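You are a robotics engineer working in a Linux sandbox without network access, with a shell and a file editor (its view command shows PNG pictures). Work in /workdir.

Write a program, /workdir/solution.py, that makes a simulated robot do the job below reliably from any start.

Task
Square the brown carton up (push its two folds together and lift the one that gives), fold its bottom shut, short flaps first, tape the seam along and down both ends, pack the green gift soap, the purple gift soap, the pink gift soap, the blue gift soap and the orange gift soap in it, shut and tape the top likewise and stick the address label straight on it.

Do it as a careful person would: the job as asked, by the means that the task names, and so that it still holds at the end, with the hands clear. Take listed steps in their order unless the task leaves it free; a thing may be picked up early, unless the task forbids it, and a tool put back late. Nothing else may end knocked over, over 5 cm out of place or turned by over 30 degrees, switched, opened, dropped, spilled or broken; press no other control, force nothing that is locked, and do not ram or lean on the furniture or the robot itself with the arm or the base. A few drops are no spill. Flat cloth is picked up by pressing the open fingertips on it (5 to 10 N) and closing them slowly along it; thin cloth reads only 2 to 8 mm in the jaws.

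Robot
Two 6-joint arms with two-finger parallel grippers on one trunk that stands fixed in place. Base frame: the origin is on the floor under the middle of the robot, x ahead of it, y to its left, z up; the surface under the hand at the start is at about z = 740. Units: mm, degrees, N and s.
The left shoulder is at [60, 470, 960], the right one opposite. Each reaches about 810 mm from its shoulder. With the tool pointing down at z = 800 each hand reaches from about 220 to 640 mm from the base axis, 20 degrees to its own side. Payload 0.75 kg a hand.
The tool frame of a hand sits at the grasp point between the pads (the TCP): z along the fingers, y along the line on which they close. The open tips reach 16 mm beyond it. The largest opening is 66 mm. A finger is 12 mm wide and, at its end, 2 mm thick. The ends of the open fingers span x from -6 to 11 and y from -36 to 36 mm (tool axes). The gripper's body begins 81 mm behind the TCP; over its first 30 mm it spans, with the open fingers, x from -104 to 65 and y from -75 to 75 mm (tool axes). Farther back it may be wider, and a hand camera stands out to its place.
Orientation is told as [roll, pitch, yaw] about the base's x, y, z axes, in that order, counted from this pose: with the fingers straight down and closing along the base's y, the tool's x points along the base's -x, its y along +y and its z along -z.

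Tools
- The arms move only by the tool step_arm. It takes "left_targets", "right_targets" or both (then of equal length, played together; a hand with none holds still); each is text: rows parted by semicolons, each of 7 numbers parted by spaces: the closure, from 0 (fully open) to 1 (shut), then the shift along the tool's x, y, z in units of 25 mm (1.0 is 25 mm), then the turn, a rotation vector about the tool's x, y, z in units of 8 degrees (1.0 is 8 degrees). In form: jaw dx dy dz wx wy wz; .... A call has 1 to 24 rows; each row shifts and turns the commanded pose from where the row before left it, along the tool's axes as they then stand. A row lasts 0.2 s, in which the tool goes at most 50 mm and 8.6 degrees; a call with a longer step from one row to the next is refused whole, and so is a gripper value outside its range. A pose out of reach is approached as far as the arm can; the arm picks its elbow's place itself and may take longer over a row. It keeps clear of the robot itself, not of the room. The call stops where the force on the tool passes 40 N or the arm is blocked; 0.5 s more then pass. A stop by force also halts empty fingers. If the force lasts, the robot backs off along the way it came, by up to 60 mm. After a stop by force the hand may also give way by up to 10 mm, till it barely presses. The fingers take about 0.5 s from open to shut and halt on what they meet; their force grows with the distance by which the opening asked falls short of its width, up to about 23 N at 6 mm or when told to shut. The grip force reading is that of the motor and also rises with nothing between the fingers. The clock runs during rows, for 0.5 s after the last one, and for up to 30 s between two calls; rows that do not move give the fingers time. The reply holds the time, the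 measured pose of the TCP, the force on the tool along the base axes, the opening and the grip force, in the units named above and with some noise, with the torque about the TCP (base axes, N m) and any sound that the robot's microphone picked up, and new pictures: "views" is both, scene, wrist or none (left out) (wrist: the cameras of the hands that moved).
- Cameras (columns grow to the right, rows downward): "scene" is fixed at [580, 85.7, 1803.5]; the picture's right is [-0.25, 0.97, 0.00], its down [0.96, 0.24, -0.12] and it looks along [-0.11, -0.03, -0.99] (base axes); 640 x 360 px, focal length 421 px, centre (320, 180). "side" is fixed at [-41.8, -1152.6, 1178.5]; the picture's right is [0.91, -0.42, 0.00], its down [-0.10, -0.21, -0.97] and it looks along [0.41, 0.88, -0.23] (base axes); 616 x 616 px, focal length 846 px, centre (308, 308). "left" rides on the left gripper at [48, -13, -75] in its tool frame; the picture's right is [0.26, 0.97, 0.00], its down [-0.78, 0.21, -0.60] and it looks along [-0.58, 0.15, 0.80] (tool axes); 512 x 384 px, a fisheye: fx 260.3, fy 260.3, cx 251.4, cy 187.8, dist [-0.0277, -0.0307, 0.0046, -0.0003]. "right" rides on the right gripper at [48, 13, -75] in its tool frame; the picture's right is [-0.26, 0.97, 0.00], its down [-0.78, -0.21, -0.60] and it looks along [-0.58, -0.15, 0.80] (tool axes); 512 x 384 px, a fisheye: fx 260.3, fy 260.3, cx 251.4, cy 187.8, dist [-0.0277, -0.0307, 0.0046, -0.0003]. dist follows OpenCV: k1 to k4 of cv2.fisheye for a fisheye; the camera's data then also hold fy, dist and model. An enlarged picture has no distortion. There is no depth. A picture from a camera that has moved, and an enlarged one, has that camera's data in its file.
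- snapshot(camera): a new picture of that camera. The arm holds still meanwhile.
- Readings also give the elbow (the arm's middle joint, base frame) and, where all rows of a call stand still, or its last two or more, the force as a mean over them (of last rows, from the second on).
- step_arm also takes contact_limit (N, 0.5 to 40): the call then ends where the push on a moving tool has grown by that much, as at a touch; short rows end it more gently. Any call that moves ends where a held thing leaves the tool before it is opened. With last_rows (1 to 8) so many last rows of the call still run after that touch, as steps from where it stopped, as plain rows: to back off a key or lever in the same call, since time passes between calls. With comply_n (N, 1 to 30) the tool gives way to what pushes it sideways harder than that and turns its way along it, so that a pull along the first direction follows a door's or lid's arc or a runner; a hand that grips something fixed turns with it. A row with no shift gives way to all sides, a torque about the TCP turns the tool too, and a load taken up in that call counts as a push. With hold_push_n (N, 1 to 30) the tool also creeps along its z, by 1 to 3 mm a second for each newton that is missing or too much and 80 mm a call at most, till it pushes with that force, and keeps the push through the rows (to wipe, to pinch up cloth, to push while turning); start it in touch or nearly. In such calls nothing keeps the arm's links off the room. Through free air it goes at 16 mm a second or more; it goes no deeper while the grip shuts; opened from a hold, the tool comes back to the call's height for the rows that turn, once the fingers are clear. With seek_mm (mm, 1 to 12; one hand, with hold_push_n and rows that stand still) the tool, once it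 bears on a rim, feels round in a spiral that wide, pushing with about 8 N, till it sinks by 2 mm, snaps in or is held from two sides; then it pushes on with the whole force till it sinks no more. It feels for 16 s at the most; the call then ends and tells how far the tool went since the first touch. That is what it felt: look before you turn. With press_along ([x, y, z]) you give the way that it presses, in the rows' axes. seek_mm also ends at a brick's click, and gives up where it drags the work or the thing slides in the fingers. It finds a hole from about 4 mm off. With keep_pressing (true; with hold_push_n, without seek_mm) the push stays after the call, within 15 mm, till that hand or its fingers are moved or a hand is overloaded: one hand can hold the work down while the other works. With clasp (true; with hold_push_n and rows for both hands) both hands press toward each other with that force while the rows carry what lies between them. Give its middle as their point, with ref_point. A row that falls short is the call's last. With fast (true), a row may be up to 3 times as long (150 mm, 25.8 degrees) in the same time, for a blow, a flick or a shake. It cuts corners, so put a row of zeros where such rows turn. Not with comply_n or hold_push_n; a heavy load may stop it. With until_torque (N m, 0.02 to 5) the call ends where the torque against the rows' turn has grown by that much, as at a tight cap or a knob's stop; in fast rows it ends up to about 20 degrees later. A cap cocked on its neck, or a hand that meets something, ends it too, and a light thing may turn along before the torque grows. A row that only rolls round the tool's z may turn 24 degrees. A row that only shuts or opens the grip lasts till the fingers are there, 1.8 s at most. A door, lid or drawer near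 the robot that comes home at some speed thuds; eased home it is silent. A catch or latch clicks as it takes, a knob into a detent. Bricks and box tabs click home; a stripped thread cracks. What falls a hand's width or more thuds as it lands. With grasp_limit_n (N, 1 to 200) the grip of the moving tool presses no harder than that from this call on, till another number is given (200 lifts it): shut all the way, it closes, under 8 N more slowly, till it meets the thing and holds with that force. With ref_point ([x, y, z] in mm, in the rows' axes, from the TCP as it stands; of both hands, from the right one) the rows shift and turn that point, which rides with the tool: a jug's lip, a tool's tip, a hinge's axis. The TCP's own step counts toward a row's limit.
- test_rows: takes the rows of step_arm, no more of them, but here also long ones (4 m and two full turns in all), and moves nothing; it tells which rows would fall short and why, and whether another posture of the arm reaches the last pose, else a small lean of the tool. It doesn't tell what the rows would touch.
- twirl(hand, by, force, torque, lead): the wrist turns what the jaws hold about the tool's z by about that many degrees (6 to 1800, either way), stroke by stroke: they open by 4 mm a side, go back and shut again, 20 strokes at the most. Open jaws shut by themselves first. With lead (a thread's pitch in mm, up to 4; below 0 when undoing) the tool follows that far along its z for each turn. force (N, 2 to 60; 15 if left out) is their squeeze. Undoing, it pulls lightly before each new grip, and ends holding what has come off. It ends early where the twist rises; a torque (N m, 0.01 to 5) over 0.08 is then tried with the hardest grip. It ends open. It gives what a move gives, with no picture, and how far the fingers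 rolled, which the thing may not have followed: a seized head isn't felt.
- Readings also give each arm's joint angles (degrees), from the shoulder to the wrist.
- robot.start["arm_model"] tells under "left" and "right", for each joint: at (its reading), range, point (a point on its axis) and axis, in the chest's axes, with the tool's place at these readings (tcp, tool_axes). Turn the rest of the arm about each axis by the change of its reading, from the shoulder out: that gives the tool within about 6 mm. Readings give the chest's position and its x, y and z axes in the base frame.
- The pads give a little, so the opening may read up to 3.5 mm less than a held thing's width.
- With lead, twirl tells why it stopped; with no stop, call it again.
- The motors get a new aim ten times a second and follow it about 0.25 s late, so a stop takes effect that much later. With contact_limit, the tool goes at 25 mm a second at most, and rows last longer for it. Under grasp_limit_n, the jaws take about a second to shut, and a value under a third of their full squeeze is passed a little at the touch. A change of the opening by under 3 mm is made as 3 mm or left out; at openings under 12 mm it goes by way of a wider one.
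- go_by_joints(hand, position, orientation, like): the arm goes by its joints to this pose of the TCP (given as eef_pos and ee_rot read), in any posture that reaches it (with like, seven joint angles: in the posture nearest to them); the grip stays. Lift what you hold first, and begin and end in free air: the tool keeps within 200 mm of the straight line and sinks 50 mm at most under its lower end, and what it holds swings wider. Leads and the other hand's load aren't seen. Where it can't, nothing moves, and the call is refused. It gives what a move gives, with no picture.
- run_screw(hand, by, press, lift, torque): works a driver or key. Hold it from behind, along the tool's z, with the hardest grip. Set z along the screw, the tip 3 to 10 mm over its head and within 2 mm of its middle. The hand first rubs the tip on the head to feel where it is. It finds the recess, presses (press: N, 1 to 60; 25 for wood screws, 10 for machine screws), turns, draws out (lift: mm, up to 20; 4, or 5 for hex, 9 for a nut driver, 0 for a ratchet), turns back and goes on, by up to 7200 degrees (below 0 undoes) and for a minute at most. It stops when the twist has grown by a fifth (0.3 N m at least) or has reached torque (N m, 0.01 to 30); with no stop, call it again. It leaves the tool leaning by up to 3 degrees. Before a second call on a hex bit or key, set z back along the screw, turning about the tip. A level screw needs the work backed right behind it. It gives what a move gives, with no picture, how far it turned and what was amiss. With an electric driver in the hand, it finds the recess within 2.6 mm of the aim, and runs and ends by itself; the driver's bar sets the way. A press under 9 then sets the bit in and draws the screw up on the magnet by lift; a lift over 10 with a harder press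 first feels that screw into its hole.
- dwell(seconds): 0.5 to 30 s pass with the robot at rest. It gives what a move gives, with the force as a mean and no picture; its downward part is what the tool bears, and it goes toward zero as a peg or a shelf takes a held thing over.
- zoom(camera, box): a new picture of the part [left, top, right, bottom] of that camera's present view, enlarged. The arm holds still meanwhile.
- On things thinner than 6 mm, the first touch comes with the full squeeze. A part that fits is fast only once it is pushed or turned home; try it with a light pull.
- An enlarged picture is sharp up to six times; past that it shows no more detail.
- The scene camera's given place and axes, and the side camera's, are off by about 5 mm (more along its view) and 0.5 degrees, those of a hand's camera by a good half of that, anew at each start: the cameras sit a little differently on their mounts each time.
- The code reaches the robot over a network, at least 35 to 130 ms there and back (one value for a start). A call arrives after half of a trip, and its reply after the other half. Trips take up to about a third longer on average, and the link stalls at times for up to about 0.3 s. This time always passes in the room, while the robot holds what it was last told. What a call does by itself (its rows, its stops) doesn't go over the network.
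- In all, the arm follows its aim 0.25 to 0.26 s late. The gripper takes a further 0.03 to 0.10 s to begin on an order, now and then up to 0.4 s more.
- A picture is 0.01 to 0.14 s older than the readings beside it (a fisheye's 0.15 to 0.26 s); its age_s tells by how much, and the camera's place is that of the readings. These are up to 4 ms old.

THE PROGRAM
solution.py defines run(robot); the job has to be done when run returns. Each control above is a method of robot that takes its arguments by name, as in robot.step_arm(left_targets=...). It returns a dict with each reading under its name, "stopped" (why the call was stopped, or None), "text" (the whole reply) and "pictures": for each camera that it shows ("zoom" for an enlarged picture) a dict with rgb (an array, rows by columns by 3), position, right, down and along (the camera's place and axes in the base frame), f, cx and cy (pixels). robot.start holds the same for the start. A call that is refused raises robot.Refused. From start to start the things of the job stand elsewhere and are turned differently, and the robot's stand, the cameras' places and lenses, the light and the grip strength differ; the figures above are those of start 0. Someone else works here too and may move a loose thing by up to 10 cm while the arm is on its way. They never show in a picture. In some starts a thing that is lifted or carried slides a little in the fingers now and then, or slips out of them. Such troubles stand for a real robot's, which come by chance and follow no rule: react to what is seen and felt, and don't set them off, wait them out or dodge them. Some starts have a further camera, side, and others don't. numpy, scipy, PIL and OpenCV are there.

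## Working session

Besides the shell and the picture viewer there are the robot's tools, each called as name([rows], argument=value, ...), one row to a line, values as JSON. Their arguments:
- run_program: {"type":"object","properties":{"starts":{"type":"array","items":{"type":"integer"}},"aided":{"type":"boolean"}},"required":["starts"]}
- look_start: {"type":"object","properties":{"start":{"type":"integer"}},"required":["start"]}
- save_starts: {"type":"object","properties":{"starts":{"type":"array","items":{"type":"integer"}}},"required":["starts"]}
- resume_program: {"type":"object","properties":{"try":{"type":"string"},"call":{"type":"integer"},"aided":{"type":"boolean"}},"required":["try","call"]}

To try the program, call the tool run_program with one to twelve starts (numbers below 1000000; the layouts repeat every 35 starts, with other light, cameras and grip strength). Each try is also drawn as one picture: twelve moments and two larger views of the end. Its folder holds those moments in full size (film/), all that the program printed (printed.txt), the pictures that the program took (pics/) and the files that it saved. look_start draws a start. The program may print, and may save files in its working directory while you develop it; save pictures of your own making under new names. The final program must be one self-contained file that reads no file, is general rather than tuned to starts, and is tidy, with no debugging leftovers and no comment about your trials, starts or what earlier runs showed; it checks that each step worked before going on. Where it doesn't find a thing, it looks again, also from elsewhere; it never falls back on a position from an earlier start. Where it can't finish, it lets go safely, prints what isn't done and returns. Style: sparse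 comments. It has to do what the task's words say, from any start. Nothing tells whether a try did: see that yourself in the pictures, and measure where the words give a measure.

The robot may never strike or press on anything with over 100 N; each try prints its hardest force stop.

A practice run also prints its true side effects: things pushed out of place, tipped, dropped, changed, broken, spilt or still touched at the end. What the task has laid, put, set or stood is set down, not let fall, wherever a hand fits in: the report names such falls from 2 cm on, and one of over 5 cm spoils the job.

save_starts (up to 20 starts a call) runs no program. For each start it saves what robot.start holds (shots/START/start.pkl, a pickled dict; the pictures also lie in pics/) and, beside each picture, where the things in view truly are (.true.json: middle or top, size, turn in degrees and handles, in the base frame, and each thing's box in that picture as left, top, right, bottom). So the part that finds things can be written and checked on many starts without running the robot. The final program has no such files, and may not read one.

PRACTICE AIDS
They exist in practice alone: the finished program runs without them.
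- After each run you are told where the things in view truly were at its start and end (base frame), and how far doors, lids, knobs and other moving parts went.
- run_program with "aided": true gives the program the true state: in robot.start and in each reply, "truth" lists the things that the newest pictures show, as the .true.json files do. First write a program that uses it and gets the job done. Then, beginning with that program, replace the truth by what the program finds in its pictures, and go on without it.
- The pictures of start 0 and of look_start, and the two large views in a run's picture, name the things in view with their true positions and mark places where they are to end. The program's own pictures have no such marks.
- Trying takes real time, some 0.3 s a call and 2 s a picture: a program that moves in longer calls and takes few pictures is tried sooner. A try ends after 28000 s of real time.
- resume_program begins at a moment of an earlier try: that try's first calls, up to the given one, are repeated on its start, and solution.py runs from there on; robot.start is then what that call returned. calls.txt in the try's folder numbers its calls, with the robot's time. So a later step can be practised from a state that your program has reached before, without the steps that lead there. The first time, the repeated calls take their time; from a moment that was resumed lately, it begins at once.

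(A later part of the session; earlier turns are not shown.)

```bash
cd /workdir && cat f/g_job.py
```

```text
# ----------------------------------------------------------------------------------------- the job

TRIES = 4


class Job:
    def __init__(self, robot):
        self.rig = Rig(robot)
        self.eye = Eye(self.rig)
        self.left, self.right = self.rig.arms
        self.carton = self.ledge = self.pinch = None
        self.inside_without = {}

    def steps(self):
        return [("find the things", self.survey), ("square the carton", self.square),
                ("stand it bottom up", self.stand_up), ("fold the bottom's short flaps", self.fold_short_flaps),
                ("fold the bottom's long flaps", self.fold_long_flaps), ("tape the bottom", self.tape),
                ("turn the carton over", self.turn_over), ("move it to the soaps", lambda: self.drag(self.packing_place, 90)),
                ("break its flaps in", self.break_in),
                *((f"pack the {colour} soap", lambda colour=colour: self.pack(colour)) for colour in WRAPPERS),
                ("spread its flaps", self.spread),
                ("move it back", lambda: self.drag(self.taping_place, self.taping_angle)), ("fold the top", self.fold_top),
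                ("tape the top", self.tape), ("stick the label on", self.stick_label)]

    def attempt(self, step):
        """After trouble: let go, see how the carton has been left, and try again."""
        for failures in range(TRIES):
            try:
                if failures and self.carton:
                    self.look(*self.possible_states(), corner=12, flaps=28)
                return step()
            except Trouble:
                for arm in self.rig.arms:
                    arm.let_go()
                if failures == TRIES - 1:
                    raise

    def possible_states(self):
        box = self.carton
        if box.stance == LYING:
            return [box, *(Carton(LYING, box.top, box.angle, corner) for corner in (2, 25, 50, 75, 95)),
                    Carton(ON_FLAPS, self.taping_place, self.taping_angle)]
        rolled = [Carton(stance, self.turning_place, 90) for stance in (ON_END, STANDING) if stance != box.stance]
        return [box, *rolled, *(box.folded(short, short, left, right) for short, left, right in (
            (0, 0, 0), (50, 0, -25), (90, 0, 0), (85, 50, -25), (85, 52, 52), (90, 90, 90)))]

    def look(self, *expected, corner=0, flaps=0):
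        """Find the carton in one of the expected states, from which its corner and flaps may differ that far."""
        def fits(edges):
            for guess in expected:
                moved = guess.fitted(edges, 130, 35)[0]
                for start, shift, part in ((guess, 20, 1), (guess, 8, .25), (moved, 8, 1)):
                    carton, score = start.fitted(edges, shift, shift / 2, part * corner, part * np.array(flaps))
                    yield score * np.interp(norm(carton.top - guess.top), (15, 45), (1, .82)), carton

        def finder(picture):
            score, carton = max(fits(Edges(picture, expected[0].middle)), key=lambda fit: fit[0])
            return carton if score > .28 else None

        expected = expected or [self.carton]
        self.rig.carton = expected[0]
        self.rig.tuck()
        self.carton = self.rig.carton = self.eye.find("the carton", finder, expected[0].middle, 480)
        return self.carton

    def survey(self):
        for arm in self.rig.arms:
            drawn_in = arm.q + vec(0, -12, 12, 0, 0, 0)
            arm.jump(drawn_in, drawn_in)
        self.rig.tuck()
        self.eye.survey()
        self.label = self.find_label(vec(390, -420, LABEL_TOP), 200)
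        self.soaps = self.find_soaps()
        self.right_bound = self.label.at(80, 198)[1]
        self.left_bound = self.soap_corners()[:, 1].min()
        self.look(Carton(LYING, (420, (self.right_bound + self.left_bound) / 2 + 60), 0, 2))
        self.edge, self.rig.card = find_bounds(self.eye.overview(), self.carton)
        self.gun_home = self.find_gun()
        ahead, beside_gun = max(self.edge + 102, 385), self.right_bound + 215
        before_card = np.clip(self.rig.card.middle[0] - 220, max(self.edge + 102, 366), ahead)
        self.taping_place = vec(before_card, max(self.right_bound + 137, .7 * self.right_bound + 83, -105), TABLE)
        self.taping_angle = bearing(self.taping_place - self.right.shoulder)
        self.turning_place = vec(ahead, max(beside_gun, min(35, self.left_bound - 205)), TABLE)
        self.packing_place = vec(ahead, min(max(beside_gun, 35), self.left_bound - 98), TABLE)

    def soap_corners(self):
        return np.array([soap.at(a, b) for soap in self.soaps.values() for a in (-39, 39) for b in (-25, 25)])

    def find_label(self, near, span, angle=0):
        return self.eye.find("the label", lambda picture: find_label(picture, near, span, angle), near, 2 * span + 170)

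    def find_gun(self):
        near = self.label.at(50, 120, -40)
        return self.eye.find("the tape gun", lambda picture: find_gun(picture, near), near, 380)

    def find_soaps(self):
        """All the soaps, by the colours of their wrappers."""
        def finder(picture):
            soaps = find_soaps(picture, near, 310)
            return len(soaps) == len(WRAPPERS) and (soaps, picture)

        near = vec(490, 350, SOAP_TOP)
        soaps, picture = self.eye.find("one of the soaps", finder, near, 620)
        likenesses = np.array([likeness(picture, soap) for soap in soaps])
        if likenesses.max(axis=1).min() < .1:
            picture = self.eye.from_hand(np.mean([soap.middle for soap in soaps], axis=0))
            likenesses += [likeness(picture, soap) for soap in soaps]
        _, order = linear_sum_assignment(-likenesses.T)
        return {colour: soaps[index] for colour, index in zip(WRAPPERS, order)}

    # ------------------------------------------------------------------------------------ squaring

    def square(self):
        if self.carton.corner > 72:
            return
        for _ in range(3):
            flat, goal = self.carton, self.squaring_place()
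            if flat.corner > 20 or max(norm(flat.at(u, 0, 0) - goal.at(u, 0, 0)) for u in (-260, 110)) < 7:
                break
            self.slide(flat, goal)
            self.look(goal)
        self.pin()
        flat = self.look()
        self.lift_fold(flat)
        self.unpin(flat)
        if self.look(Carton(LYING, flat.top, flat.angle, 88), flat, corner=20).corner < 72:
            raise Trouble("the carton is not square")

    def squaring_place(self):
        """As clear as may be of the card, the robot's deck, the tape board and the soaps."""
        def crowding(flat):
            along, across = ((soaps - flat.top) @ axis for axis in (flat.u, flat.n))
            beyond = card.ahead(flat.corners).max()
            gaps = (-.3 * (beyond + 3), -2 * (beyond - 4),
                    flat.at(-22, -121, 0)[0] - max(330, self.edge + 16),
                    flat.at(-271, -91, 0)[1] - self.right_bound - 24,
                    along[np.abs(across) < 150].min(initial=160) / 2 - 80)
            return -np.minimum(gaps, 0).sum()

        card, soaps = self.rig.card, self.soap_corners()
        return min((Carton(LYING, (x, self.right_bound + y), angle, 2) for angle in (0, card.angle / 2, card.angle)
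                    for x in np.arange(max(470, self.edge + 140), 415, -2) for y in (300, 295, 305, 310)), key=crowding)

    def slide(self, flat, goal):
        """Move the flat carton with a fingertip of each hand pressed on it."""
        def pose(arm, part):
            along = 85 if arm is self.left else -225
            at = flat.at(along, across, 12) * (1 - part) + goal.at(along, across, 12) * part
            return To(at, aim(bearing(at - arm.shoulder), 77), 1)

        across, parts = np.clip(390 - flat.top[0], -35, 35), np.linspace(0, 1, 6)
        for arm in self.rig.arms:
            arm.approach(pose(arm, 0).by(UP * 12), pose(arm, 1), back=UP * 100)
        self.rig.move({arm: [pose(arm, 0).pushing(-6 * UP)] for arm in self.rig.arms}, speed=20)
        self.rig.move({arm: [pose(arm, part) for part in parts[1:]] for arm in self.rig.arms}, speed=40)
        for _ in range(2):
            self.rig.move({arm: [To(arm.goal.at + level(pose(arm, 1).at - arm.at, 0)), To()] for arm in self.rig.arms})
        self.rig.move({arm: [To(arm.at + UP * 8, push=ZERO), To(arm.at + UP * 110)] for arm in self.rig.arms}, speed=70)

    def pin(self):
        """Hold the lowest wall down by the narrow ledge of its flap that the flap above leaves bare."""
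        flat, arm, ledge = self.carton, self.left, self.ledge
        force, azimuths = 2 * flat.n - 13 * UP, flat.angle + vec(0, 10, 20, 30)

        def overhang(rot):
            return ((HAND_OUTLINE[HAND_OUTLINE[:, 2] < 0] - TIP) @ rot.T @ flat.n).max()

        def pose(across, z, push=ZERO):
            """Leaning back as far as the deck allows, or the rising flaps would meet the hand."""
            rots = [aim(azimuth, dip, 90) for azimuth in azimuths for dip in (41, 42.5, 44, 45.5, 47, 48.5, 50, 54)]
            return arm.first_allowed(To(level(flat.at(-22, across, 0), z), rot, 1, push) for rot in sorted(rots, key=overhang))

        arm.travel(*(To(flat.at(-22, across, up), aim(flat.angle + 8, 46, 90), 1) for across, up in ((-115, 150), (-125, 0))))
        azimuths = [bearing(pose(-117, TABLE + 3, force).rot[:, 2])]
        if ledge is None:
            arm.go(pose(-100, TABLE + 23))
            ledge = arm.feel(22) - 8
            arm.shift(UP * 12, speed=40)
        arm.go(pose(-126, ledge + 18), speed=60)
        arm.go(pose(-125, ledge + 3), speed=20)
        pressing = pose(-116, ledge, force).pushing(ZERO)
        arm.move(pose(-120, ledge + 3), pressing.by(UP * 3), pressing.by(3 * flat.n - 1.5 * UP), speed=15, spin=10)
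        arm.press(force)
        if not -2.4 < arm.at[2] - ledge < 3:
            raise Trouble("the finger missed the ledge")
        arm.busy, self.ledge = True, ledge

    def lift_fold(self, flat):
        """Hook a finger under the far fold and take it over, well past upright, as it springs back."""
        arm, other = self.right, self.left
        arm.tip = vec(0, -33, 16)

        def pose(along, up, dip=60):
            return To(flat.at(along, -91, up), frame(aim(flat.angle + 88, dip)[:, 2], UP), 0)

        def over(angle):
            radius, dip = np.interp(angle, (85, 120), (146, 130)), np.interp(angle, (90, 135), (60, 46))
            return pose(-110 - radius * cos(angle), 2 + radius * sin(angle), dip)

        arm.approach(pose(-271, 18), over(90), over(140), back=UP * 120)
        for along in (-271, -279, -264):
            arm.go(pose(along, 18), speed=30)
            height = arm.feel(26) - TABLE + 1.5
            if height < 9:
                break
            arm.move(pose(along, 22), speed=30)
        else:
            raise Trouble("there is no bare table beside the carton")
        arm.go(pose(along, height + 4), pose(along, height), speed=15)
        arm.move(pose(-255, height), To(push=3 * flat.u), speed=15)
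        pinning, pinned, angles = other.force[2], other.at[2], np.linspace(12, 138, 10)
        for angle in angles:
            arm.move(over(angle - 7), over(angle), speed=40)
            if other.force[2] < pinning - 10 or abs(other.at[2] - pinned) > 2.6:
                arm.move(*(over(back).pushing(ZERO) for back in angles[angles <= angle][::-1]))
                raise Trouble("the carton is caught or has slipped from under the finger")
        self.rig.wait(12)
        arm.move(*(over(angle).pushing(ZERO) for angle in np.arange(128, 75, -10)), speed=70)
        arm.shift(UP * 70 - flat.u * 20)
        arm.empty()

    def unpin(self, flat):
        """The flap's edge may have wedged itself between the fingertips."""
        arm = self.left
        arm.shift(UP * 7, speed=40)
        arm.grip(.78)
        arm.shift(UP * 10 - flat.n * 5, UP * 35 - flat.n * 5, UP * 70 - flat.n * 25)
        arm.busy = False

    def stand_up(self):
        """Take the lying carton by its upper flap and stand it at the taping place, bottom up."""
        tube, arm = self.carton, self.left
        if tube.stance != LYING:
            return
        goal = Carton(ON_FLAPS, self.taping_place, self.taping_angle)
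        arm.tip = ZERO
        grip = To(level(tube.middle, TABLE + 152) + tube.u * 55 - tube.n * 98, aim(tube.angle - 22, 0, 90), 0)
        carried = [tube.tumbled(tube.middle + (goal.top - tube.middle) * t ** 2,
                                rot_z((goal.angle - tube.angle) * t ** 2) @ turn(tube.u, 90 * t), 24)(grip).shut()
                   for t in np.linspace(0, 1, 13)]
        back = -grip.rot[:, 2]
        arm.approach(grip.by(back * 50 + UP * 26), grip, *carried, back=UP * 60)
        arm.go(grip.by(back * 28 + UP * 22), grip.by(back * 12 + UP * 4), grip, speed=50)
        arm.grip(1, rows=5)
        if not 1 < arm.gap < 8:
            raise Trouble("the flap is not in the jaws")
        arm.load = .09
        arm.go(*carried)
        arm.move(carried[-1].by(-UP * 24), speed=20)
        arm.empty()
        arm.grip(.4)
        arm.shift(UP * 75)
        self.look(goal, corner=12, flaps=6)

    # ------------------------------------------------------------------------- folding the bottom

    def fold_short_flaps(self):
        """Both at once, so that the light carton stays put, and far past level, as they spring back."""
        self.put_back()
        box = self.carton
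        across = max(20, (norm((box.top - self.right.shoulder)[:2]) - 500) / 3)

        def pose(arm, angle, off=3):
            inward, length = arm.side * box.u, np.interp(angle, (40, 100, 150), (52, 44, 40))
            at = box.at(-arm.side * 111, across, -6) + flap_point(inward, angle, length, off)
            if arm is self.right:
                slant = tan(15) * box.n + tan(np.interp(angle, (0, 80, 150), (3, 8, 0))) * inward
            else:
                slant = tan(10) * box.n + tan(np.interp(angle, (0, 90, 150), (25, 20, 2))) * inward
            return To(at, frame(slant - UP, box.u), 1)

        angles = np.linspace(0, 150, 11)
        for arm in self.rig.arms:
            arm.approach(pose(arm, 0, 30), pose(arm, 60), pose(arm, 150), back=UP * 55 - box.u * arm.side * 20)
        self.rig.follow({arm: [pose(arm, angle) for angle in angles] for arm in self.rig.arms})
        self.rig.wait(6)
        self.rig.move({arm: [pose(arm, angle).pushing(ZERO) for angle in (140, 120, 100, 80, 60)]
                       + [pose(arm, 60).by(UP * 80 - box.u * arm.side * 15)] for arm in self.rig.arms})
        if self.look(box.folded(90, 90, 0, 0), corner=6, flaps=(40, 40, 8, 8)).flaps[:2].min() < 50:
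            raise Trouble("a short flap stands up")

    def on_long_flap(self, arm, angle, along=20, off=3):
        box, length = self.carton, np.interp(angle, (30, 85), (58, 48))
        at = box.at(along, -arm.side * SHORT, -2) + flap_point(arm.side * box.n, angle, length, off)
        return To(at, aim(box.angle + (30 if arm is self.right else 225), 38), 1)

    def fold_long_flaps(self):
        self.put_back()
        box, pose = self.carton, self.on_long_flap
        for arm in self.rig.arms:
            arm.approach(pose(arm, 0, off=25), pose(arm, 85), back=UP * 70 - arm.side * (box.n + box.u) * 20)
        self.rig.follow({arm: [pose(arm, angle) for angle in np.linspace(-5, 85, 9)[1:]] for arm in self.rig.arms})
        self.leave_long_flaps()

    def leave_long_flaps(self):
        """After a while, so that they take a set."""
        box, pose = self.carton, self.on_long_flap
        self.rig.wait(5)
        self.rig.move({arm: [pose(arm, angle).pushing(ZERO) for angle in (80, 60, 40)]
                       + [pose(arm, 40).by(UP * 55 - arm.side * (box.n + box.u) * 25)] for arm in self.rig.arms})
        outcomes = [box.folded(85, 85, *long) for long in ((52, 52), (52, -12), (-12, 52))]
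        if self.look(*outcomes, flaps=(0, 0, 25, 25)).flaps[2:].min() < 35:
            raise Trouble("a long flap stands up")

    def brace(self):
        """Where the left hand holds the shut carton, beside the seam."""
        return To(self.carton.at(10, 58, 0), aim(self.carton.angle + 215, 48), 1)

    # -------------------------------------------------------------------------------------- taping

    def tape(self):
        """What one strip has left bare gets another strip over it."""
        ends = set()
        for _ in range(3):
            self.put_back()
            lying = self.find_gun()
            self.hold_shut()
            gun = self.take_gun(lying)
            try:
                self.run_tape(gun, ends)
            finally:
                self.put_gun(gun)
            box = self.look(self.carton.folded(90, 90, 90, 90))
            if len(ends) == 2 and taped_part(self.eye.close_up(box.top, 300), box) > .93:
                return
        raise Trouble("the tape does not cover the seam and its ends")

    def hold_shut(self):
        box, arm = self.carton, self.left

        def pose(up):
            return To(box.at(92, 0, up), aim(box.angle - 90, 48), 0)

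        arm.approach(pose(70), pose(0), back=UP * 20)
        self.rig.follow({arm: [pose(up) for up in (45, 30, 15, 5)]}, tries=2)
        arm.hold_down(pose(0), 18)
        arm.busy = True
        if arm.at[2] > box.top[2] + 14:
            raise Trouble("the flaps do not go down")

    def take_gun(self, gun):
        """A light grip lets the gun's head sink until its handle bears on the hand; then the grip tightens."""
        arm = self.right
        arm.tip = ZERO
        off_feeder = np.clip(115 - (gun.at(44, 0) - self.label.at(44, 0))[1], -3, 16)
        grip = To(gun.at(44, 0, -7), turn(heading(gun.angle), -off_feeder) @ aim(gun.angle, 72, 180), .4)
        arm.approach(grip.by(UP * 70), grip, back=UP * 70)
        seen = refined(self.eye.glance(arm), gun, HANDLE, 12, 3)
        if not seen:
            raise Trouble("the gun's handle is not under the hand")
        grip, gun = gun.carrying(grip, seen), seen
        arm.go(grip.by(UP * 43), speed=50)
        arm.lower(grip)
        self.rig.trim(arm)
        arm.grip(1, rows=8, grasp_limit_n=12)
        if not 15 < arm.gap < 34:
            raise Trouble("the gun's handle is not in the jaws")
        arm.load = .4
        arm.move(*(To(gun.at(226 - 182 * cos(angle), 0, 182 * sin(angle) - 7)) for angle in (12, 24, 36)), speed=60)
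        arm.shift(UP * 15, speed=60)
        arm.grip(1, rows=5, grasp_limit_n=200)
        arm.shift(UP * 80)
        if not 15 < arm.gap < 27:
            raise Trouble("the gun slipped")
        arm.busy = True
        return Gun(arm, self.eye, self.carton)

    def run_tape(self, gun, ends):
        """Up one end, along the seam and down the other end; `ends` gathers those that have taken the tape."""
        box, other, brace = self.carton, self.left, self.brace()
        gun.bring()
        laid, cuts = gun.stroke(FIRST_END, -48, 0, 0 if FIRST_END in ends else 2), gun.cuts
        gun.over_first_edge()
        if not gun.stroke(SEAM, -91, 30, 3):
            raise Trouble("the tape does not stick to the flaps")
        if laid and gun.cuts == cuts:
            ends.add(FIRST_END)
        other.move(To(push=ZERO), To(box.at(105, 20, 45)), To(jaw=1))
        other.glide([other.posture(brace.by(box.u * 40 + box.n * 12 + UP * 45), brace)])
        other.go(brace.by(UP * 20))
        other.hold_down(brace, 19)
        cuts, laid = gun.cuts, gun.stroke(SEAM, 30, 102, 2)
        gun.over_last_edge()
        whole = laid and gun.cuts == cuts
        if gun.stroke(LAST_END, -12, -60, 0 if LAST_END in ends else 2) and whole:
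            ends.add(LAST_END)
        gun.cut()

    def put_gun(self, gun):
        arm, other, home = self.right, self.left, self.gun_home

        def pose(angle):
            return To(home.at(220 - 180 * cos(angle), 12, 182 * sin(angle) - 8), aim(home.angle, 72, 180))

        if arm.gap < 15:
            raise Trouble("the gun slipped")
        other.shift(UP * 40, UP * 60)
        other.busy = False
        self.rig.tuck(other)
        gun.leave()
        arm.tip = ZERO
        gun.carry(pose(0).by(UP * 220), pose(0))
        arm.go(pose(31).by(UP * 25))
        arm.move(pose(31), pose(27), speed=30)
        arm.grip(1, grasp_limit_n=9)
        arm.load = .2
        arm.move(*map(pose, (21, 14, 7, 0)), speed=30)
        arm.load = 0
        arm.grip(.45, rows=4, grasp_limit_n=200)
        arm.shift(UP * 30 - arm.rot[:, 2] * 60, UP * 80)
        arm.empty()
        arm.busy = False
```

```bash
cd /workdir && cat f/b_arm.py
```

```text
# -------------------------------------------------------------------------------------------- arms

JOINT_RANGE = np.array([[-175, 175], [-104, 70], [2, 178], [-175, 175], [-105, 126], [-175, 175]], float)
STIFFNESS = vec(77, 477, 409, 18, 67, 19)           # N m / rad
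SAG = vec(0, .11, .1, .6, .35, 0)                   # degrees / N m
STICTION = vec(.13, .29, .2, .18, .24, .13)         # degrees
STICTION_LOADED = vec(0, .055, .045, 0, 0, 0)       # degrees / N m
UPPER_ARM, FOREARM, HAND = vec(60, 0, 300), 300, 199.7
REACH = 558                                         # shoulder to wrist; farther out the joints bind
TIP = vec(0, 0, 16)
HAND_OUTLINE = np.array([(x, side * y, z) for side in (-1, 1) for x, y, z in (
    (0, 36, 16), (25, 75, -73), (-25, 75, -73), (25, 75, -98), (-25, 75, -98), (65, 25, -70),
    (-110, 25, -96), (-110, 25, -138), (-45, 35, -200), *((36, 35, -back) for back in range(125, 201, 15)))], float)
CLUTTER_TOP = 850


class Row(NamedTuple):
    """Joint angles that are wanted, and those that must be ordered to get them from soft joints."""
    wanted: np.ndarray
    ordered: np.ndarray
    jaw: float
    push: np.ndarray
    slack: np.ndarray


def margin(q):
    return np.minimum(q - JOINT_RANGE[:, 0], JOINT_RANGE[:, 1] - q).min()


class Arm:
    def __init__(self, rig, name):
        self.rig, self.name = rig, name
        self.side = 1 if name == "right" else -1
        self.shoulder = vec(60, -470 * self.side, 960)
        self.zero = np.zeros(6)     # how far the joints truly stand from their readings
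        self.bias = np.zeros(6)
        self.busy = False
        self.empty()
        self.read(rig.robot.start)
        self.rest(0)

    def empty(self):
        self.tip, self.load, self.held = TIP, 0, np.zeros((0, 3))

    def pose(self, q):
        tcp, rot, _ = self.forward(q)
        return To(tcp + rot @ self.tip, rot, self.row.jaw, self.row.push)

    @property
    def at(self):
        return self.pose(self.q).at

    @property
    def rot(self):
        return self.pose(self.q).rot

    @property
    def goal(self):
        return self.pose(self.row.wanted)

    @property
    def lag(self):
        return self.goal.at - self.at

    def read(self, reply):
        rot = Rotation.from_euler("xyz", reply[self.name + "_ee_rot"], True).as_matrix() @ FINGERS_DOWN
        self.gap, self.force = reply[self.name + "_finger_gap"], reply[self.name + "_force"]
        self.q = np.delete(vec(*reply[self.name + "_joint angles"]), 2)
        for q in self.inverse(To(reply[self.name + "_eef_pos"] + rot @ self.tip, rot)):
            finer = wrap(q + self.zero)
            if abs(finer[4]) > 8 and np.abs(finer - self.q).max() < 5:
                self.q = finer

    def rest(self, jaw):
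        self.row, self.synced = Row(self.q, self.q, jaw, ZERO, np.zeros(6)), False

    def forward(self, q):
        """The TCP, the tool's axes, and a point and an axis for each joint."""
        s, q = self.side, q + self.zero
        waist = rot_z(s * q[0])
        forearm = waist @ rot_y(q[1] + q[2])
        rolled = forearm @ rot_z(s * q[3])
        rot = rolled @ rot_y(q[4]) @ rot_z(s * q[5])
        shoulder = self.shoulder
        elbow = shoulder + waist @ rot_y(q[1]) @ UPPER_ARM
        wrist = elbow + FOREARM * forearm[:, 2]
        points = np.array([shoulder, shoulder, elbow, wrist, wrist, wrist])
        axes = np.array([s * UP, waist[:, 1], waist[:, 1], s * forearm[:, 2], rolled[:, 1], s * rot[:, 2]])
        return wrist + HAND * rot[:, 2], rot, (points, axes)

    def wrist(self, pose):
        return pose.at - pose.rot @ (self.tip + HAND * UP) - self.shoulder

    def eased(self, pose):
        """The pose, with the hand leant back about its working point as far as the arm's reach asks."""
        wrist, point = self.wrist(pose), pose.at - self.shoulder
        if norm(wrist) <= REACH:
            return pose
        hand, distance = norm(point - wrist), norm(point)
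        lean = (acos(unit(point - wrist) @ unit(point))
                - acos((hand ** 2 + distance ** 2 - REACH ** 2) / (2 * hand * distance)))
        return pose._replace(rot=turn(unit(np.cross(wrist, point)), -min(lean, 35)) @ pose.rot)

    def inverse(self, pose):
        """The joint angles for a pose, with the wrist bent either way."""
        wrist, upper, crank = self.wrist(pose), norm(UPPER_ARM), atan(UPPER_ARM[0], UPPER_ARM[2])
        span = norm(wrist)
        if span > upper + FOREARM - 1:
            return []
        waist = bearing(wrist)
        lean = acos(wrist[2] / span) - acos((upper ** 2 + span ** 2 - FOREARM ** 2) / (2 * upper * span))
        bend = acos((span ** 2 - upper ** 2 - FOREARM ** 2) / (2 * upper * FOREARM))
        w = (rot_z(waist) @ rot_y(lean + bend)).T @ pose.rot
        return [wrap(vec(self.side * waist, lean - crank, bend + crank, self.side * atan(s * w[1, 2], s * w[0, 2]),
                         s * acos(w[2, 2]), self.side * atan(s * w[2, 1], -s * w[2, 0])) - self.zero) for s in (1, -1)]

    def track(self, poses, q):
        """Joint angles along poses, going on from q without regard to the joints' ranges."""
        path = []
        for pose in poses:
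            steps = [wrap(other - q) for other in self.inverse(self.eased(pose))]
            if not steps:
                raise Trouble(f"the {self.name} hand cannot reach {pose.at.round()}")
            q = q + min(steps, key=lambda step: np.abs(step).max())
            path.append(q)

    def postures(self, poses):
        """For each way to bend the wrist: its least margin along poses, and its angles at the first."""
        poses = [pose.pushing(ZERO) for pose in poses]
        fine = poses[:1] + [a.toward(b, t) for a, b in zip(poses, poses[1:]) for t in (.25, .5, .75, 1)]
        if any(not self.inverse(self.eased(pose)) for pose in fine):
            return []
        paths = [self.track(fine, q) for q in self.inverse(self.eased(poses[0]))]
        return [(min(min(margin(q), 2 * abs(q[4])) for q in path), path[0]) for path in paths]

    def jacobian(self, q):
        tcp, rot, (points, axes) = self.forward(q)
        return np.cross(axes, tcp + rot @ self.tip - points).T / 1000

    def gravity(self, q):
        tcp, rot, (points, axes) = self.forward(q)
        shoulder, elbow, wrist = points[1:4]
        masses = ((1, .8, shoulder + .8 * (elbow - shoulder)), (2, 1.1, (elbow + wrist) / 2),
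                  (5, 1.1, wrist + 90 * rot[:, 2]), (5, self.load, tcp + 60 * rot[:, 2]))
        return sum(9.81e-3 * kg * np.cross(centre - points, axes)[:, 2] * (np.arange(6) <= last)
                   for last, kg, centre in masses)

    def rows(self, steps):
        """Turn (angles, jaw, push) steps into rows that make up for sag, friction and the push."""
        last, rows = self.row, []
        for q, jaw, push in steps:
            if margin(q) < -8 or np.abs(q - last.wanted).max() > 60:
                raise Trouble(f"the {self.name} wrist cannot turn that way")
            q = np.clip(q, *JOINT_RANGE.T)
            slack, weight = np.clip(last.slack + (q - last.wanted) / .04, -1, 1), self.gravity(q)
            ordered = (q + self.bias - SAG * weight + (STICTION + STICTION_LOADED * np.abs(weight)) * slack
                       + np.degrees(self.jacobian(q).T @ push / STIFFNESS))
            count = self.count(last.ordered, ordered, 48, 8.4)
            rows += [Row(q, part, jaw, push, slack) for part in np.linspace(last.ordered, ordered, count + 1)[1:]]
            last = rows[-1]
        return rows

    def count(self, first, last, shift, angle):
        """How many rows a move by the joints needs to keep each within a shift and a turn."""
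        parts = 1 + int(np.abs(last - first).max() / 10)
        poses = [self.forward(q - self.zero) for q in np.linspace(first, last, parts + 1)]
        return 1 + int(parts * max(max(norm(b[0] - a[0]) / shift, norm(turn_between(a[1], b[1])) / angle)
                                   for a, b in zip(poses, poses[1:])))

    def spell(self, rows):
        poses = [self.forward(row.ordered - self.zero) for row in [self.row] + rows]
        return ";".join(" ".join(f"{value:.5f}" for value in (
            row.jaw, *a[1].T @ (b[0] - a[0]) / 25, *turn_between(a[1], b[1]) / 8))
            for row, a, b in zip(rows, poses, poses[1:]))

    def sweep(self, postures, speed):
        steps, last = [], self.row.wanted
        for q in postures:
            count = max(self.count(last, q, speed * .2, 7.8), int(np.abs(q - last).max() / 14) + 1)
            steps += [(part, self.row.jaw, ZERO) for part in np.linspace(last, q, count + 1)[1:]]
            last = q
        return steps

    def jump(self, wanted, ordered):
        tcp, rot, _ = self.forward(ordered - self.zero)
        self.rig.call("go_by_joints", hand=self.name, position=tcp.tolist(),
                      orientation=Rotation.from_matrix(rot @ FINGERS_DOWN).as_euler("xyz", True).tolist(),
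                      like=np.insert(ordered, 2, 0).tolist())
        self.row, self.synced = self.row._replace(wanted=wanted, ordered=ordered), True

    def sync(self):
        """After a stop the robot's aim is only roughly known, and rows count from it."""
        if not self.synced:
            self.jump(self.row.wanted, self.row.ordered)

    def outline(self, q):
        tcp, rot, _ = self.forward(q)
        return tcp + np.vstack([HAND_OUTLINE, self.held]) @ rot.T

    def first_allowed(self, poses):
        """The first of some near poses that the robot does not find too close to its own deck."""
        for pose in map(self.goal.then, poses):
            row = self.rows([(self.track([pose], self.row.wanted)[0], pose.jaw, pose.push)])[-1]
            if "fall short" not in self.rig.call("test_rows", **{self.name + "_targets": self.spell([row])})["text"]:
                break
        return pose

    def is_free(self, q):
        points = self.outline(q)
        other = self.rig.left if self is self.rig.right else self.rig.right
        elbow, wrist = other.forward(other.q)[2][0][2:4]
        links = np.vstack([np.linspace(elbow, wrist, 5), other.outline(other.q)])
        return (points[:, 2] > self.rig.floor(points)).all() and norm(points[:, None] - links, axis=2).min() > 55

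    def route(self, goal):
        """Postures that lead to `goal`, raised at the shoulder just enough to pass over everything."""
        for lifts in sorted(product(range(0, 73, 8), repeat=2), key=lambda pair: sum(pair) + max(pair) / 2):
            vias = [np.maximum(q - vec(0, lift, 0, 0, 0, 0), np.minimum(q, JOINT_RANGE[:, 0] + 25))
                    for q, lift in zip((self.row.wanted, goal), lifts)]
            if all(map(self.is_free, vias)) and all(map(self.is_free, np.linspace(*vias, 30))):
                return vias + [goal]
        raise Trouble(f"the {self.name} arm has no free way")

    def glide(self, postures, speed=220):
        """Go through postures by the joints. Rows cannot pass a straight wrist, so that is jumped over."""
        self.bias, pending, last = np.zeros(6), [], self.row.wanted
        self.sync()
        for q in postures:
            if last[4] * q[4] < 0:
                before, after = (last + (q - last) * np.clip((abs(last[4]) + d) / abs(q - last)[4], 0, 1)
                                 for d in (-14, 14))
                self.rig.play({self: self.sweep(pending + [before], speed)})
                self.jump(after, after)
                pending = []
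            pending.append(q)
            last = q
        self.rig.play({self: self.sweep(pending, speed)})

    def posture(self, *poses):
        """The joint angles for the first pose that serve the later ones best."""
        choices = [(least, q) for least, q in self.postures(poses) if least > 0]
        if not choices:
            raise Trouble(f"the {self.name} hand cannot reach {poses[0].at.round()} and on")
        return max(choices, key=lambda c: min(c[0], 25) - np.abs(c[1] - self.q).max() / 50 + 4 * (c[1][4] > 0))[1]

    def travel(self, *poses):
        if poses[0].jaw is not None:
            self.row = self.row._replace(jaw=poses[0].jaw)
        self.glide(self.route(self.posture(*poses)))

    def approach(self, start, *later, back=UP * 70):
        self.travel(start.by(back), start, *later)
        self.go(start)

    def move(self, *way, **options):
        self.rig.move({self: way}, **options)

    def shift(self, *shifts, **options):
        start = self.goal.at
        self.move(*(To(start + total, push=ZERO) for total in np.cumsum(shifts, axis=0)), **options)

    def go(self, *way, **options):
        self.move(*way, **options)
        self.rig.trim(self)

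    def grip(self, jaw, rows=3, **options):
        self.rig.play({self: [(self.row.wanted, jaw, self.row.push)] * rows}, **options)

    def lower(self, goal):
        """Go down in short moves, so that what is in the way is noticed before it is pressed hard."""
        start = self.goal
        for part in np.linspace(0, 1, int(norm(goal.at - start.at) / 8) + 2)[1:]:
            height = self.at[2]
            self.move(start.toward(start.then(goal), part), speed=25)
            if self.lag[2] < -4.5 and height - self.at[2] < 3:
                raise Trouble(f"something is in the {self.name} hand's way")

    def feel(self, reach, step=1.5):
        """Creep down until more than the joints' friction holds the hand back; give the height at which it rests."""
        start, forces = self.goal.at, []
        for depth in np.arange(step, reach + 2 * step, step):
            self.move(To(start - UP * depth), speed=20)
            if len(forces) > 2 and self.force[2] > 1.2 * np.median(forces) + 4:
                return self.at[2]
            forces.append(self.force[2])
        raise Trouble(f"the {self.name} hand felt nothing")

    def press(self, force):
        """Bear on what the hand touches, with every joint's friction taken up the way that it pushes."""
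        self.row = self.row._replace(wanted=self.q, slack=np.clip(self.jacobian(self.q).T @ force / .3, -1, 1))
        self.move(To(push=force), To())

    def hold_down(self, pose, force):
        for part in (.6, .8, 1):
            self.move(pose.pushing(-force * part * UP), speed=30)
            if self.force[2] > 26:
                break

    def relax(self):
        self.row = self.row._replace(slack=-self.row.slack)
        self.move(To(push=ZERO), To())

    def let_go(self):
        """Set down what is still held, except the sticky label, and draw back."""
        with suppress(Trouble):
            if self.row.push.any():
                self.relax()
            if self.load:
                self.grip(1)
            if self.load and self.gap > 1:
                self.feel(self.at[2] - TABLE, 4)
        self.tip, self.load, self.busy = TIP, 0, False
        with suppress(Trouble):
            if self.gap > 1 and not len(self.held):
                self.grip(max(.75 - self.gap / 66, 0), grasp_limit_n=200)
            if self.at[2] < 1000:
                self.shift(-40 * self.rot[:, 2], UP * 80)


class Rig:
    """Both arms, and the room that they have to keep clear of."""

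    def __init__(self, robot):
        self.robot, self.sounds = robot, []
        self.left, self.right = self.arms = Arm(self, "left"), Arm(self, "right")
        self.card, self.carton = Thing(vec(540, 0, TABLE), 0), None

    def floor(self, points):
        """How high a travelling hand must stay over these places."""
        floor = np.clip(TABLE + 1.6 * (self.card.ahead(points) + 40), CLUTTER_TOP, 1040)
        if self.carton is not None:
            floor = np.maximum(floor, self.carton.roof(points))
        return floor

    def call(self, tool, **options):
        try:
            reply = getattr(self.robot, tool)(**options)
        except self.robot.Refused as refusal:
            raise Trouble(f"{tool} was refused: {refusal}") from None
        for line in reply["text"].splitlines():
            if line.startswith("heard:"):
                self.sounds += line[6:].replace(",", " ").split()
        for arm in self.arms if "left_eef_pos" in reply else ():
            arm.read(reply)
            if reply["stopped"]:
                arm.rest(arm.row.jaw)
        if reply["stopped"]:
            raise Trouble(reply["stopped"])
        return reply

    def play(self, paths, **options):
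        """A row that falls short ends its call for both hands, so the rows after it are sent again."""
        paths = {arm: arm.rows(steps) for arm, steps in paths.items()}
        done, count = 0, max(map(len, paths.values()))
        while done < count:
            parts = {arm: (rows + rows[-1:] * count)[done:min(done + 24, count)] for arm, rows in paths.items()}
            targets = {arm.name + "_targets": arm.spell(rows) for arm, rows in parts.items()}
            for arm, rows in parts.items():
                arm.row = rows[-1]
            short = re.search(r"the arm can: row (\d+)", self.call("step_arm", views="none", **targets, **options)["text"])
            done += int(short[1]) if short else 24
            for arm, rows in parts.items() if short else ():
                arm.row, arm.synced = rows[int(short[1]) - 1], False

    def move(self, ways, speed=100, spin=38, **options):
        """Take the hands through their waypoints on straight lines, in step with each other."""
        now, poses = {arm: arm.goal for arm in ways}, {arm: [] for arm in ways}
        for stage in zip_longest(*ways.values(), fillvalue=To()):
            legs = {arm: (now[arm], now[arm].then(way)) for arm, way in zip(ways, stage)}
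            count = int(np.ceil(max(max(5 * norm(b.at - a.at) / speed, 5 * norm(turn_between(a.rot, b.rot)) / spin,
                                        norm(b.push - a.push) / 3, 1) for a, b in legs.values())))
            for arm, (start, end) in legs.items():
                poses[arm] += [start.toward(end, (i + 1) / count) for i in range(count)]
                now[arm] = end
        self.play({arm: [(q, pose.jaw, pose.push) for q, pose in zip(arm.track(path, arm.row.wanted), path)]
                   for arm, path in poses.items()}, **options)

    def trim(self, *arms):
        """Work off what is left of the hands' lag in free air."""
        for _ in range(2):
            arms = [arm for arm in arms if norm(arm.lag) > 1]
            for arm in arms:
                error, slack = arm.row.wanted - arm.q, arm.row.slack
                off = np.abs(error) > .05
                arm.bias = np.clip(arm.bias + .7 * error * off * (np.abs(slack) > .99), -.35, .35)
                arm.row = arm.row._replace(slack=np.where(off, np.sign(error), slack))
            if arms:
                self.move({arm: [To()] * 2 for arm in arms})

    def follow(self, ways, tolerance=5, tries=3, most=12):
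        """Like move, against a resistance: the push grows with the lag, up to `most` each way."""
        for stage in zip(*ways.values()):
            for _ in range(tries):
                steps = {}
                for arm, way in zip(ways, stage):
                    jacobian = arm.jacobian(arm.q)
                    give, axes = np.linalg.eigh(1000 * (jacobian / STIFFNESS) @ jacobian.T)
                    push = axes.T @ arm.row.push + .7 * np.minimum(1 / give, 1.2) * (axes.T @ arm.lag)
                    steps[arm] = [way.pushing(axes @ np.clip(push, -most, most))]
                self.move(steps, speed=60)
                if all(norm(arm.lag) < tolerance for arm in ways):
                    break

    def wait(self, seconds):
        self.call("dwell", seconds=seconds)

    def tuck(self, *arms):
        """Fold arms away, out of the scene camera's sight and each other's way."""
        routes = {}
        for arm in arms or [arm for arm in self.arms if not arm.busy]:
            goal = np.r_[-50, -45, 122, arm.row.wanted[3:]]
            if np.abs(goal - arm.row.wanted).max() > 1:
                arm.sync()
                arm.bias, routes[arm] = np.zeros(6), arm.sweep(arm.route(goal), speed=235)
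        if routes:
            self.play(routes)
```

```bash
cd /workdir && cat f/h_job.py f/i_run.py
```

```text
    # ----------------------------------------------------------------------------- turning it over

    def turn_over(self):
        if self.carton.stance == ON_FLAPS:
            self.clasp(Carton(ON_END, self.turning_place + vec(0, 30, 0), 90), self.carton.middle - self.carton.u * 15, 0)
        if self.carton.stance == ON_END:
            self.clasp(Carton(STANDING, self.turning_place, 90), self.carton.middle - self.carton.u * 24, 90)

    def put_back(self):
        """A carton that has strayed from the taping place is out of the gun's reach."""
        goal = self.carton.moved(self.taping_place, self.taping_angle)
        if not self.carton.is_near(goal):
            self.clasp(goal, self.carton.at(0, 0, -24), 0)

    def clasp(self, goal, middle, roll):
        """Carry the carton between the right hand's open tips and the left hand's shut ones; they can roll it, too."""
        box = self.carton
        tumble, dip, lift = (0, 63, 3) if goal.stance == box.stance else (90, 13, 22)

        def pose(arm, part, gap=None, back=0):
            swing = (goal.angle - box.angle) * part
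            at = middle - arm.side * box.n * (78 + back)
            way = To(at, turn(box.n, roll) @ aim(box.angle, dip), 0)
            if gap is not None:
                way = box.tumbled(box.top + (goal.top - box.top) * part, rot_z(swing) @ turn(box.n, -tumble * part), gap)(way)
            if arm is self.right:
                return way
            square = box.angle + swing + 180
            return To(way.at, aim(square + np.clip(wrap(bearing(way.at - arm.shoulder) - square), -25, 25), dip), 1)

        def carry(arm):
            steps = [(0, None)] + [(part, lift) for part in np.linspace(0, 1, 13)] + [(1, -1)]
            return [pose(arm, part, gap).pushing(7 * arm.side * heading(box.angle + (goal.angle - box.angle) * part))
                    for part, gap in steps]

        for arm in self.rig.arms:
            arm.approach(pose(arm, 0, back=30), *carry(arm), back=UP * 90)
        self.rig.move({arm: [pose(arm, 0, back=10)] for arm in self.rig.arms})
        self.rig.trim(*self.rig.arms)
        self.rig.move({arm: carry(arm)[:1] for arm in self.rig.arms}, speed=25)
        self.rig.move({arm: carry(arm)[1:] for arm in self.rig.arms}, speed=55, spin=20)
        self.rig.move({arm: [pose(arm, 1, -1, 3).pushing(ZERO), pose(arm, 1, 5, 22)] for arm in self.rig.arms}, speed=40)
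        self.rig.move({arm: [pose(arm, 1, 110, 40)] for arm in self.rig.arms})
        self.look(goal, corner=4, flaps=8)

    def drag(self, place, angle):
        """Slide the open carton by its near short flap."""
        box, arm = self.carton, self.left
        goal = box.moved(place, angle)
        if box.is_near(goal):
            return
        arm.tip = ZERO
        way = [To(box.at(LONG, 0, 36) * (1 - t) + goal.at(LONG, 0, 36) * t,
                  aim(box.angle + (goal.angle - box.angle) * t + 180, 80)) for t in np.linspace(0, 1, 7)]
        arm.approach(way[0].by(UP * 75).shut(.35), *way, back=UP * 20)
        arm.go(way[0])
        arm.grip(1, rows=4, grasp_limit_n=200)
        if not 1 < arm.gap < 8:
            raise Trouble("the flap is not in the jaws")
        arm.move(*way[1:], speed=50, spin=15)
        self.rig.follow({arm: way[-1:]}, tolerance=2.5)
        arm.move(To(jaw=.35, push=ZERO), To(), To())
        arm.shift(UP * 80)
        arm.empty()
        self.look(goal, flaps=10)

    def break_in(self):
        """The long flaps are too stiff at first to be folded without shifting the carton."""
        self.splay((62, -20, 10), (58, 30, 30), SPLAYED)

    def spread(self):
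        """Long flaps that stand upright would catch on the short ones."""
        left, right = self.carton.flaps[2:]
        if max(left, right) > -12:
            self.splay((50, 22), (47 if right > -12 else 32, 27), (-19, -27))

    def splay(self, left, right, outcome):
        """Take each long flap in a hand and bend it outward through these angles."""
        box = self.carton
        angles = {arm: (-now * (abs(now) > 12), *later)
                  for arm, now, later in zip(self.rig.arms, box.flaps[2:], (left, right))}

        def pose(arm, stage, length=44):
            swing = turn(box.u, -arm.side * np.interp(stage, range(len(left) + 1), angles[arm]))
            return To(box.at(42 + arm.side * 33, -arm.side * SHORT, -2) + swing @ UP * length, swing @ aim(box.angle - 90, 88))

        def bend(first, last):
            self.rig.move({arm: [pose(arm, stage) for stage in np.linspace(first, last, 9)[1:]]
                           for arm in self.rig.arms}, spin=20)

        for arm in self.rig.arms:
            arm.tip = ZERO
            arm.approach(pose(arm, 0, 115).shut(.3), *(pose(arm, stage / 2) for stage in range(5)), back=UP * 20)
        self.rig.move({arm: [pose(arm, 0)] for arm in self.rig.arms})
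        self.rig.trim(*self.rig.arms)
        self.rig.move({arm: [To(jaw=1)] * 4 for arm in self.rig.arms}, grasp_limit_n=200)
        if not all(1 < arm.gap < 8 for arm in self.rig.arms):
            raise Trouble("a flap is not in the jaws")
        for stage in range(1, len(left) + 1):
            bend(stage - 1, stage)
            self.rig.wait(2 if stage < len(left) else .5)
        self.rig.move({arm: [To(jaw=.45)] * 3 + [pose(arm, len(left), 115)] for arm in self.rig.arms})
        for arm in self.rig.arms:
            arm.shift(UP * 40)
            arm.empty()
        self.look(box.folded(*box.flaps[:2], *outcome), flaps=(8, 8, 20, 20))

    # ------------------------------------------------------------------------------------- packing

    def pack(self, colour):
        """After a slip the soap may lie lower, beside its board, or in the carton already."""
        self.rig.tuck()
        box, depth = self.carton, 7 if colour in self.inside_without else 2
        inside = self.eye.close_up(box.top, 300).colours(grid(box.at(0, 0, -50), box.angle, 60, 95, 3))
        inside = np.log(cv2.blur(inside, (3, 3)) + 10)
        change = norm(inside - self.inside_without.setdefault(colour, inside), axis=2)
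        try:
            self.find_soap(colour)
        except Trouble:
            if np.mean(change > .4) < .05:
                raise
        else:
            self.put_soap(colour, depth)
        del self.soaps[colour]

    def put_soap(self, colour, depth):
        box, arm = self.carton, self.left
        along, lean, rise = SLOTS[colour]

        def above(z, dip=75):
            return To(level(box.at(along, -22, 0), z), turn(box.n, lean) @ aim(box.angle + 180, dip))

        way = [above(955, 60), above(892, 73), above(830 + rise)]
        grip, dip = self.take_soap(colour, depth, way)
        try:
            arm.move(grip.by(UP * 45).shut(), grip.by(UP * 175).shut(), way[0], speed=150)
            self.rig.trim(arm)
            arm.move(*way[1:])
            with suppress(Trouble):
                arm.lower(above(753 + rise + 29 * cos(lean) + 25 * sin(abs(lean)) + 39 * sin(75 - dip)))
            if arm.at[2] > box.top[2] + 8:
                raise Trouble(f"the {colour} soap does not go into the carton")
        except Trouble:
            if 43 < arm.gap < 55:
                arm.move(To(level(arm.at, 955)), grip.by(UP * 175).shut(), grip.by(UP * 30).shut())
            raise
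        if not 43 < arm.gap < 55:
            raise Trouble(f"the {colour} soap slipped")
        arm.grip(.11)
        arm.load = 0
        arm.move(To(arm.goal.at - arm.rot[:, 2] * 20), *way[1::-1])
        arm.empty()
        self.look(box.folded(0, 0, *SPLAYED), flaps=8)

    def take_soap(self, colour, depth, way):
        arm, soap = self.left, self.soaps[colour]
        arm.tip = ZERO
        grip, dip = self.soap_grip(soap, depth, way)
        arm.approach(grip.by(UP * 62), grip, grip.by(UP * 175), *way, back=UP * 53)
        seen = refined(self.eye.glance(arm), soap, SOAP, 14, 12)
        if not seen:
            raise Trouble(f"the {colour} soap is not under the hand")
        grip = soap.carrying(grip, seen)
        arm.go(grip.by(UP * 24), speed=60)
        arm.lower(grip)
        arm.grip(1, rows=6, grasp_limit_n=16)
        if not 48 < arm.gap < 55:
            raise Trouble(f"the {colour} soap is not well in the jaws")
        arm.load = .11
        return grip, dip

    def find_soap(self, colour):
        """The soap on the table that lies nearest to where this one was seen last."""
        def finder(picture):
            others = [soap.middle for name, soap in self.soaps.items() if name != colour]
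            soaps = [soap for soap in find_soaps(picture, near, 270) if not self.carton.roof(soap.middle[None], -8).any()
                     and all(norm(soap.middle - other) > 12 for other in others)]
            return min(soaps, key=lambda soap: norm(soap.middle - near), default=None)

        near = self.soaps[colour].middle
        self.soaps[colour] = self.eye.find(f"the {colour} soap", finder, near, 320)

    def soap_grip(self, soap, depth, way):
        """The most upright grip across the soap that the arm can reach and carry on from."""
        def pose(azimuth, dip, side):
            return To(soap.at(0, 0, -depth), aim(azimuth, dip) @ turn(vec(1, 0, 0), side), 0)

        def cost(choice):
            grip = pose(*choice)
            outline = grip.at + HAND_OUTLINE @ grip.rot.T
            return (10 * max(norm(arm.wrist(grip)) - REACH, 0) + 60 * any(outline[:, 2] < self.carton.roof(outline, 6))
                    - choice[1] + 2 * abs(choice[2]) + 15 * grip.rot[1, 2])

        arm = self.left
        for choice in sorted(product((soap.angle, soap.angle + 180), (75, 68, 62, 56), (0, 8, -8, 15, -15, 22, -22)),
                             key=cost):
            grip = pose(*choice)
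            if any(least > 8 for least, _ in arm.postures([grip.by(UP * 115), grip, grip.by(UP * 175), *way])):
                return grip, choice[1]
        raise Trouble("a soap is out of reach")

    # ---------------------------------------------------------------------------- folding the top

    def fold_top(self):
        """The soaps stop the short flaps at level, so they have to be held until a long flap is over them."""
        begun = self.carton.flaps[2] > 35 and self.carton.flaps[:2].min() > 45
        if not begun:
            self.spread()
            self.drag(self.taping_place, self.taping_angle)
        box, left, right, pose = self.carton, self.left, self.right, self.on_long_flap
        if not begun:
            self.hold_short_flaps()
            left.approach(pose(left, -32, 50, 22), pose(left, 85, 50), back=UP * 70)
            self.rig.follow({left: [pose(left, angle, 50) for angle in np.linspace(-30, 72, 8)]})
            right.shift(right.rot[:, 2] * -40, UP * 110 - box.n * 40)
            right.empty()
        else:
            left.approach(pose(left, 20, 50, 18), pose(left, 85, 50), back=UP * 70)
            self.rig.follow({left: [pose(left, 40, 50), pose(left, 56, 50)]})
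        self.rig.follow({left: [pose(left, 72, 50), pose(left, 86, 50)]})
        left.move(self.brace().by(UP * 3).pushing(-3 * UP), speed=60)
        left.hold_down(self.brace(), 16)
        right.approach(pose(right, -32, off=22), pose(right, 85), back=UP * 70 - box.u * 20)
        self.rig.follow({right: [pose(right, angle) for angle in np.linspace(-30, 86, 9)]})
        self.leave_long_flaps()

    def hold_short_flaps(self):
        """Each hand folds one in; then the right hand's open fingers wedge between the two."""
        box, left, right = self.carton, self.left, self.right

        def pose(arm, angle):
            length = np.interp(angle, (40, 100), (48, 56 if arm is right else 38))
            at = (box.at(-arm.side * LONG, -10, -6)
                  + flap_point(arm.side * box.u, max(angle, 0), length, np.interp(angle, (-20, 0, 90), (25, 8, 2))))
            if arm is left:
                return To(at, aim(box.angle - 90, 47), 1)
            return To(at, frame(tan(15) * box.n - UP, box.u), 0)

        right.tip = vec(0, -33, 16)
        for arm in self.rig.arms:
            arm.approach(pose(arm, -20), pose(arm, 50), pose(arm, 100), back=UP * 80)
        self.rig.follow({arm: [pose(arm, angle) for angle in np.linspace(0, 100, 7)] for arm in self.rig.arms})
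        self.rig.follow({right: [To(box.at(along, -10, -18)) for along in (-44, -34)]}, tolerance=3)
        right.move(To(box.at(-34, -10, -26), push=-14 * UP))
        left.shift(box.u * 55 + UP * 55, box.n * 30 + UP * 60)

    # ----------------------------------------------------------------------------------- labelling

    def stick_label(self):
        untouched = self.pinch is None
        if untouched or not self.label_at(self.label_place()):
            if untouched or self.label_at(self.label, 120):
                self.put_back()
                self.take_label()
            self.lay_label()
        self.press_label()

    def label_place(self, up=1):
        return Thing(self.carton.at(0, LABEL_ACROSS, up), self.carton.angle - 90)

    def label_at(self, place, span=35):
        return find_label(self.eye.close_up(place.middle, 2 * span + 170), place.middle, span, place.angle)

    def take_label(self):
        """Pinch the corner that juts out over the feeder, and peel the label off."""
        label, arm = self.find_label(self.label.middle, 120), self.right
        arm.empty()
        arm.tip = ZERO
        grips = [To(label.at(*LABEL_GRIP, 2), frame(aim(label.angle + azimuth, 16)[:, 2], UP), .65)
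                 for azimuth in range(75, 100, 5)]
        starts = [grip.by(-50 * grip.rot[:, 2]) for grip in grips]
        arm.travel(starts[1].by(UP * 130), starts[1], grips[1])
        start = arm.first_allowed(starts)
        grip = start.by(50 * start.rot[:, 2])
        arm.go(start)
        arm.go(grip, speed=40)
        arm.grip(1, rows=5, grasp_limit_n=200)
        self.label, self.pinch = label, grip.shut()
        arm.held = np.array([(label.at(a, b) - grip.at) @ grip.rot for a in (-57, 57) for b in (-38, 38)])
        arm.shift(UP * 20, UP * 50 - heading(label.angle) * 10, speed=30)
        arm.shift(UP * 100)

    def lay_label(self):
        """Lay it beside the seam, far end first, and hold that end down while the jaws let go."""
        box, arm, other, above = self.carton, self.right, self.left, self.label_place(47)
        arm.tip = ZERO
        hover = self.label.carrying(self.pinch, above)
        hover = hover._replace(rot=turn(box.n, -10) @ hover.rot)
        pin = To(box.at(-25, LABEL_ACROSS, 0), aim(bearing(box.top - other.shoulder) - 4, 46), 1)
        other.travel(pin.by(UP * 100 + box.n * 120), pin)
        arm.approach(hover, hover.by(-UP * 35), back=UP * 95)
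        held = refined(self.eye.close_up(box.top, 300), above, drooping_label(hover.at[2]), 20, 15)
        if not held:
            raise Trouble("the label is not in the jaws")
        laid = held.carrying(arm.pose(arm.q), self.label_place(12))
        arm.go(laid.by(UP * 20), laid, speed=30)
        other.go(pin.by(UP * 30))
        other.move(pin.pushing(-8 * UP), speed=30)
        arm.grip(.85)
        arm.move(arm.first_allowed(To(laid.at - 36 * box.n, turn(box.u, dip) @ laid.rot) for dip in (12, 18, 24)), speed=25)
        arm.grip(1)
        other.shift(UP * 40, UP * 50 + box.n * 110)
        arm.shift(UP * 110)
        self.look()
        if not self.label_at(self.label_place()):
            raise Trouble("the label has not stayed on the carton")

    def press_label(self):
        box, arm, place = self.carton, self.right, self.label_place()
        arm.empty()
        label = self.find_label(place.middle, 35, place.angle)
        dabs = [To(label.at(along, across), aim(box.angle, 72), 1) for along, across in (
            (0, 0), (0, 26), (-44, 26), (-44, 0), (-44, -24), (0, -24), (44, -24), (44, 0), (44, 26))]
        arm.approach(dabs[0].by(UP * 15), *dabs, back=UP * 90)
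        for dab in dabs:
            arm.move(dab.by(UP * 10), dab.pushing(-7 * UP), To(), dab.by(UP * 10).pushing(ZERO), speed=50)
        arm.shift(UP * 90)
        self.look()
        if abs(self.find_label(label.middle, 35, label.angle).angle - self.label_place().angle) > 8:
            raise Trouble("the label is askew")


def flap_point(inward, angle, length, off):
    """From a flap's hinge to a point `off` outside its face, when it is folded in by `angle`."""
    return length * (inward * sin(angle) + UP * cos(angle)) + off * (UP * sin(angle) - inward * cos(angle))


SPLAYED = (-4, -29)
SLOTS = dict(zip(WRAPPERS, ((-52, -20, 0), (52, 20, 0), (0, 0, 0), (-50, -18, 30), (50, 18, 30))))
LABEL_GRIP, LABEL_ACROSS = (-49, -24), -32


def run(robot):
    job = Job(robot)
    steps = job.steps()
    for index, (_, step) in enumerate(steps):
        try:
            job.attempt(step)
        except Trouble as trouble:
            with suppress(Trouble):
                job.rig.tuck()
            print(f"Stopped, as {trouble}. Not done:", "; ".join(name for name, _ in steps[index:]))
            return
    print("The carton is packed, taped and labelled.")
```

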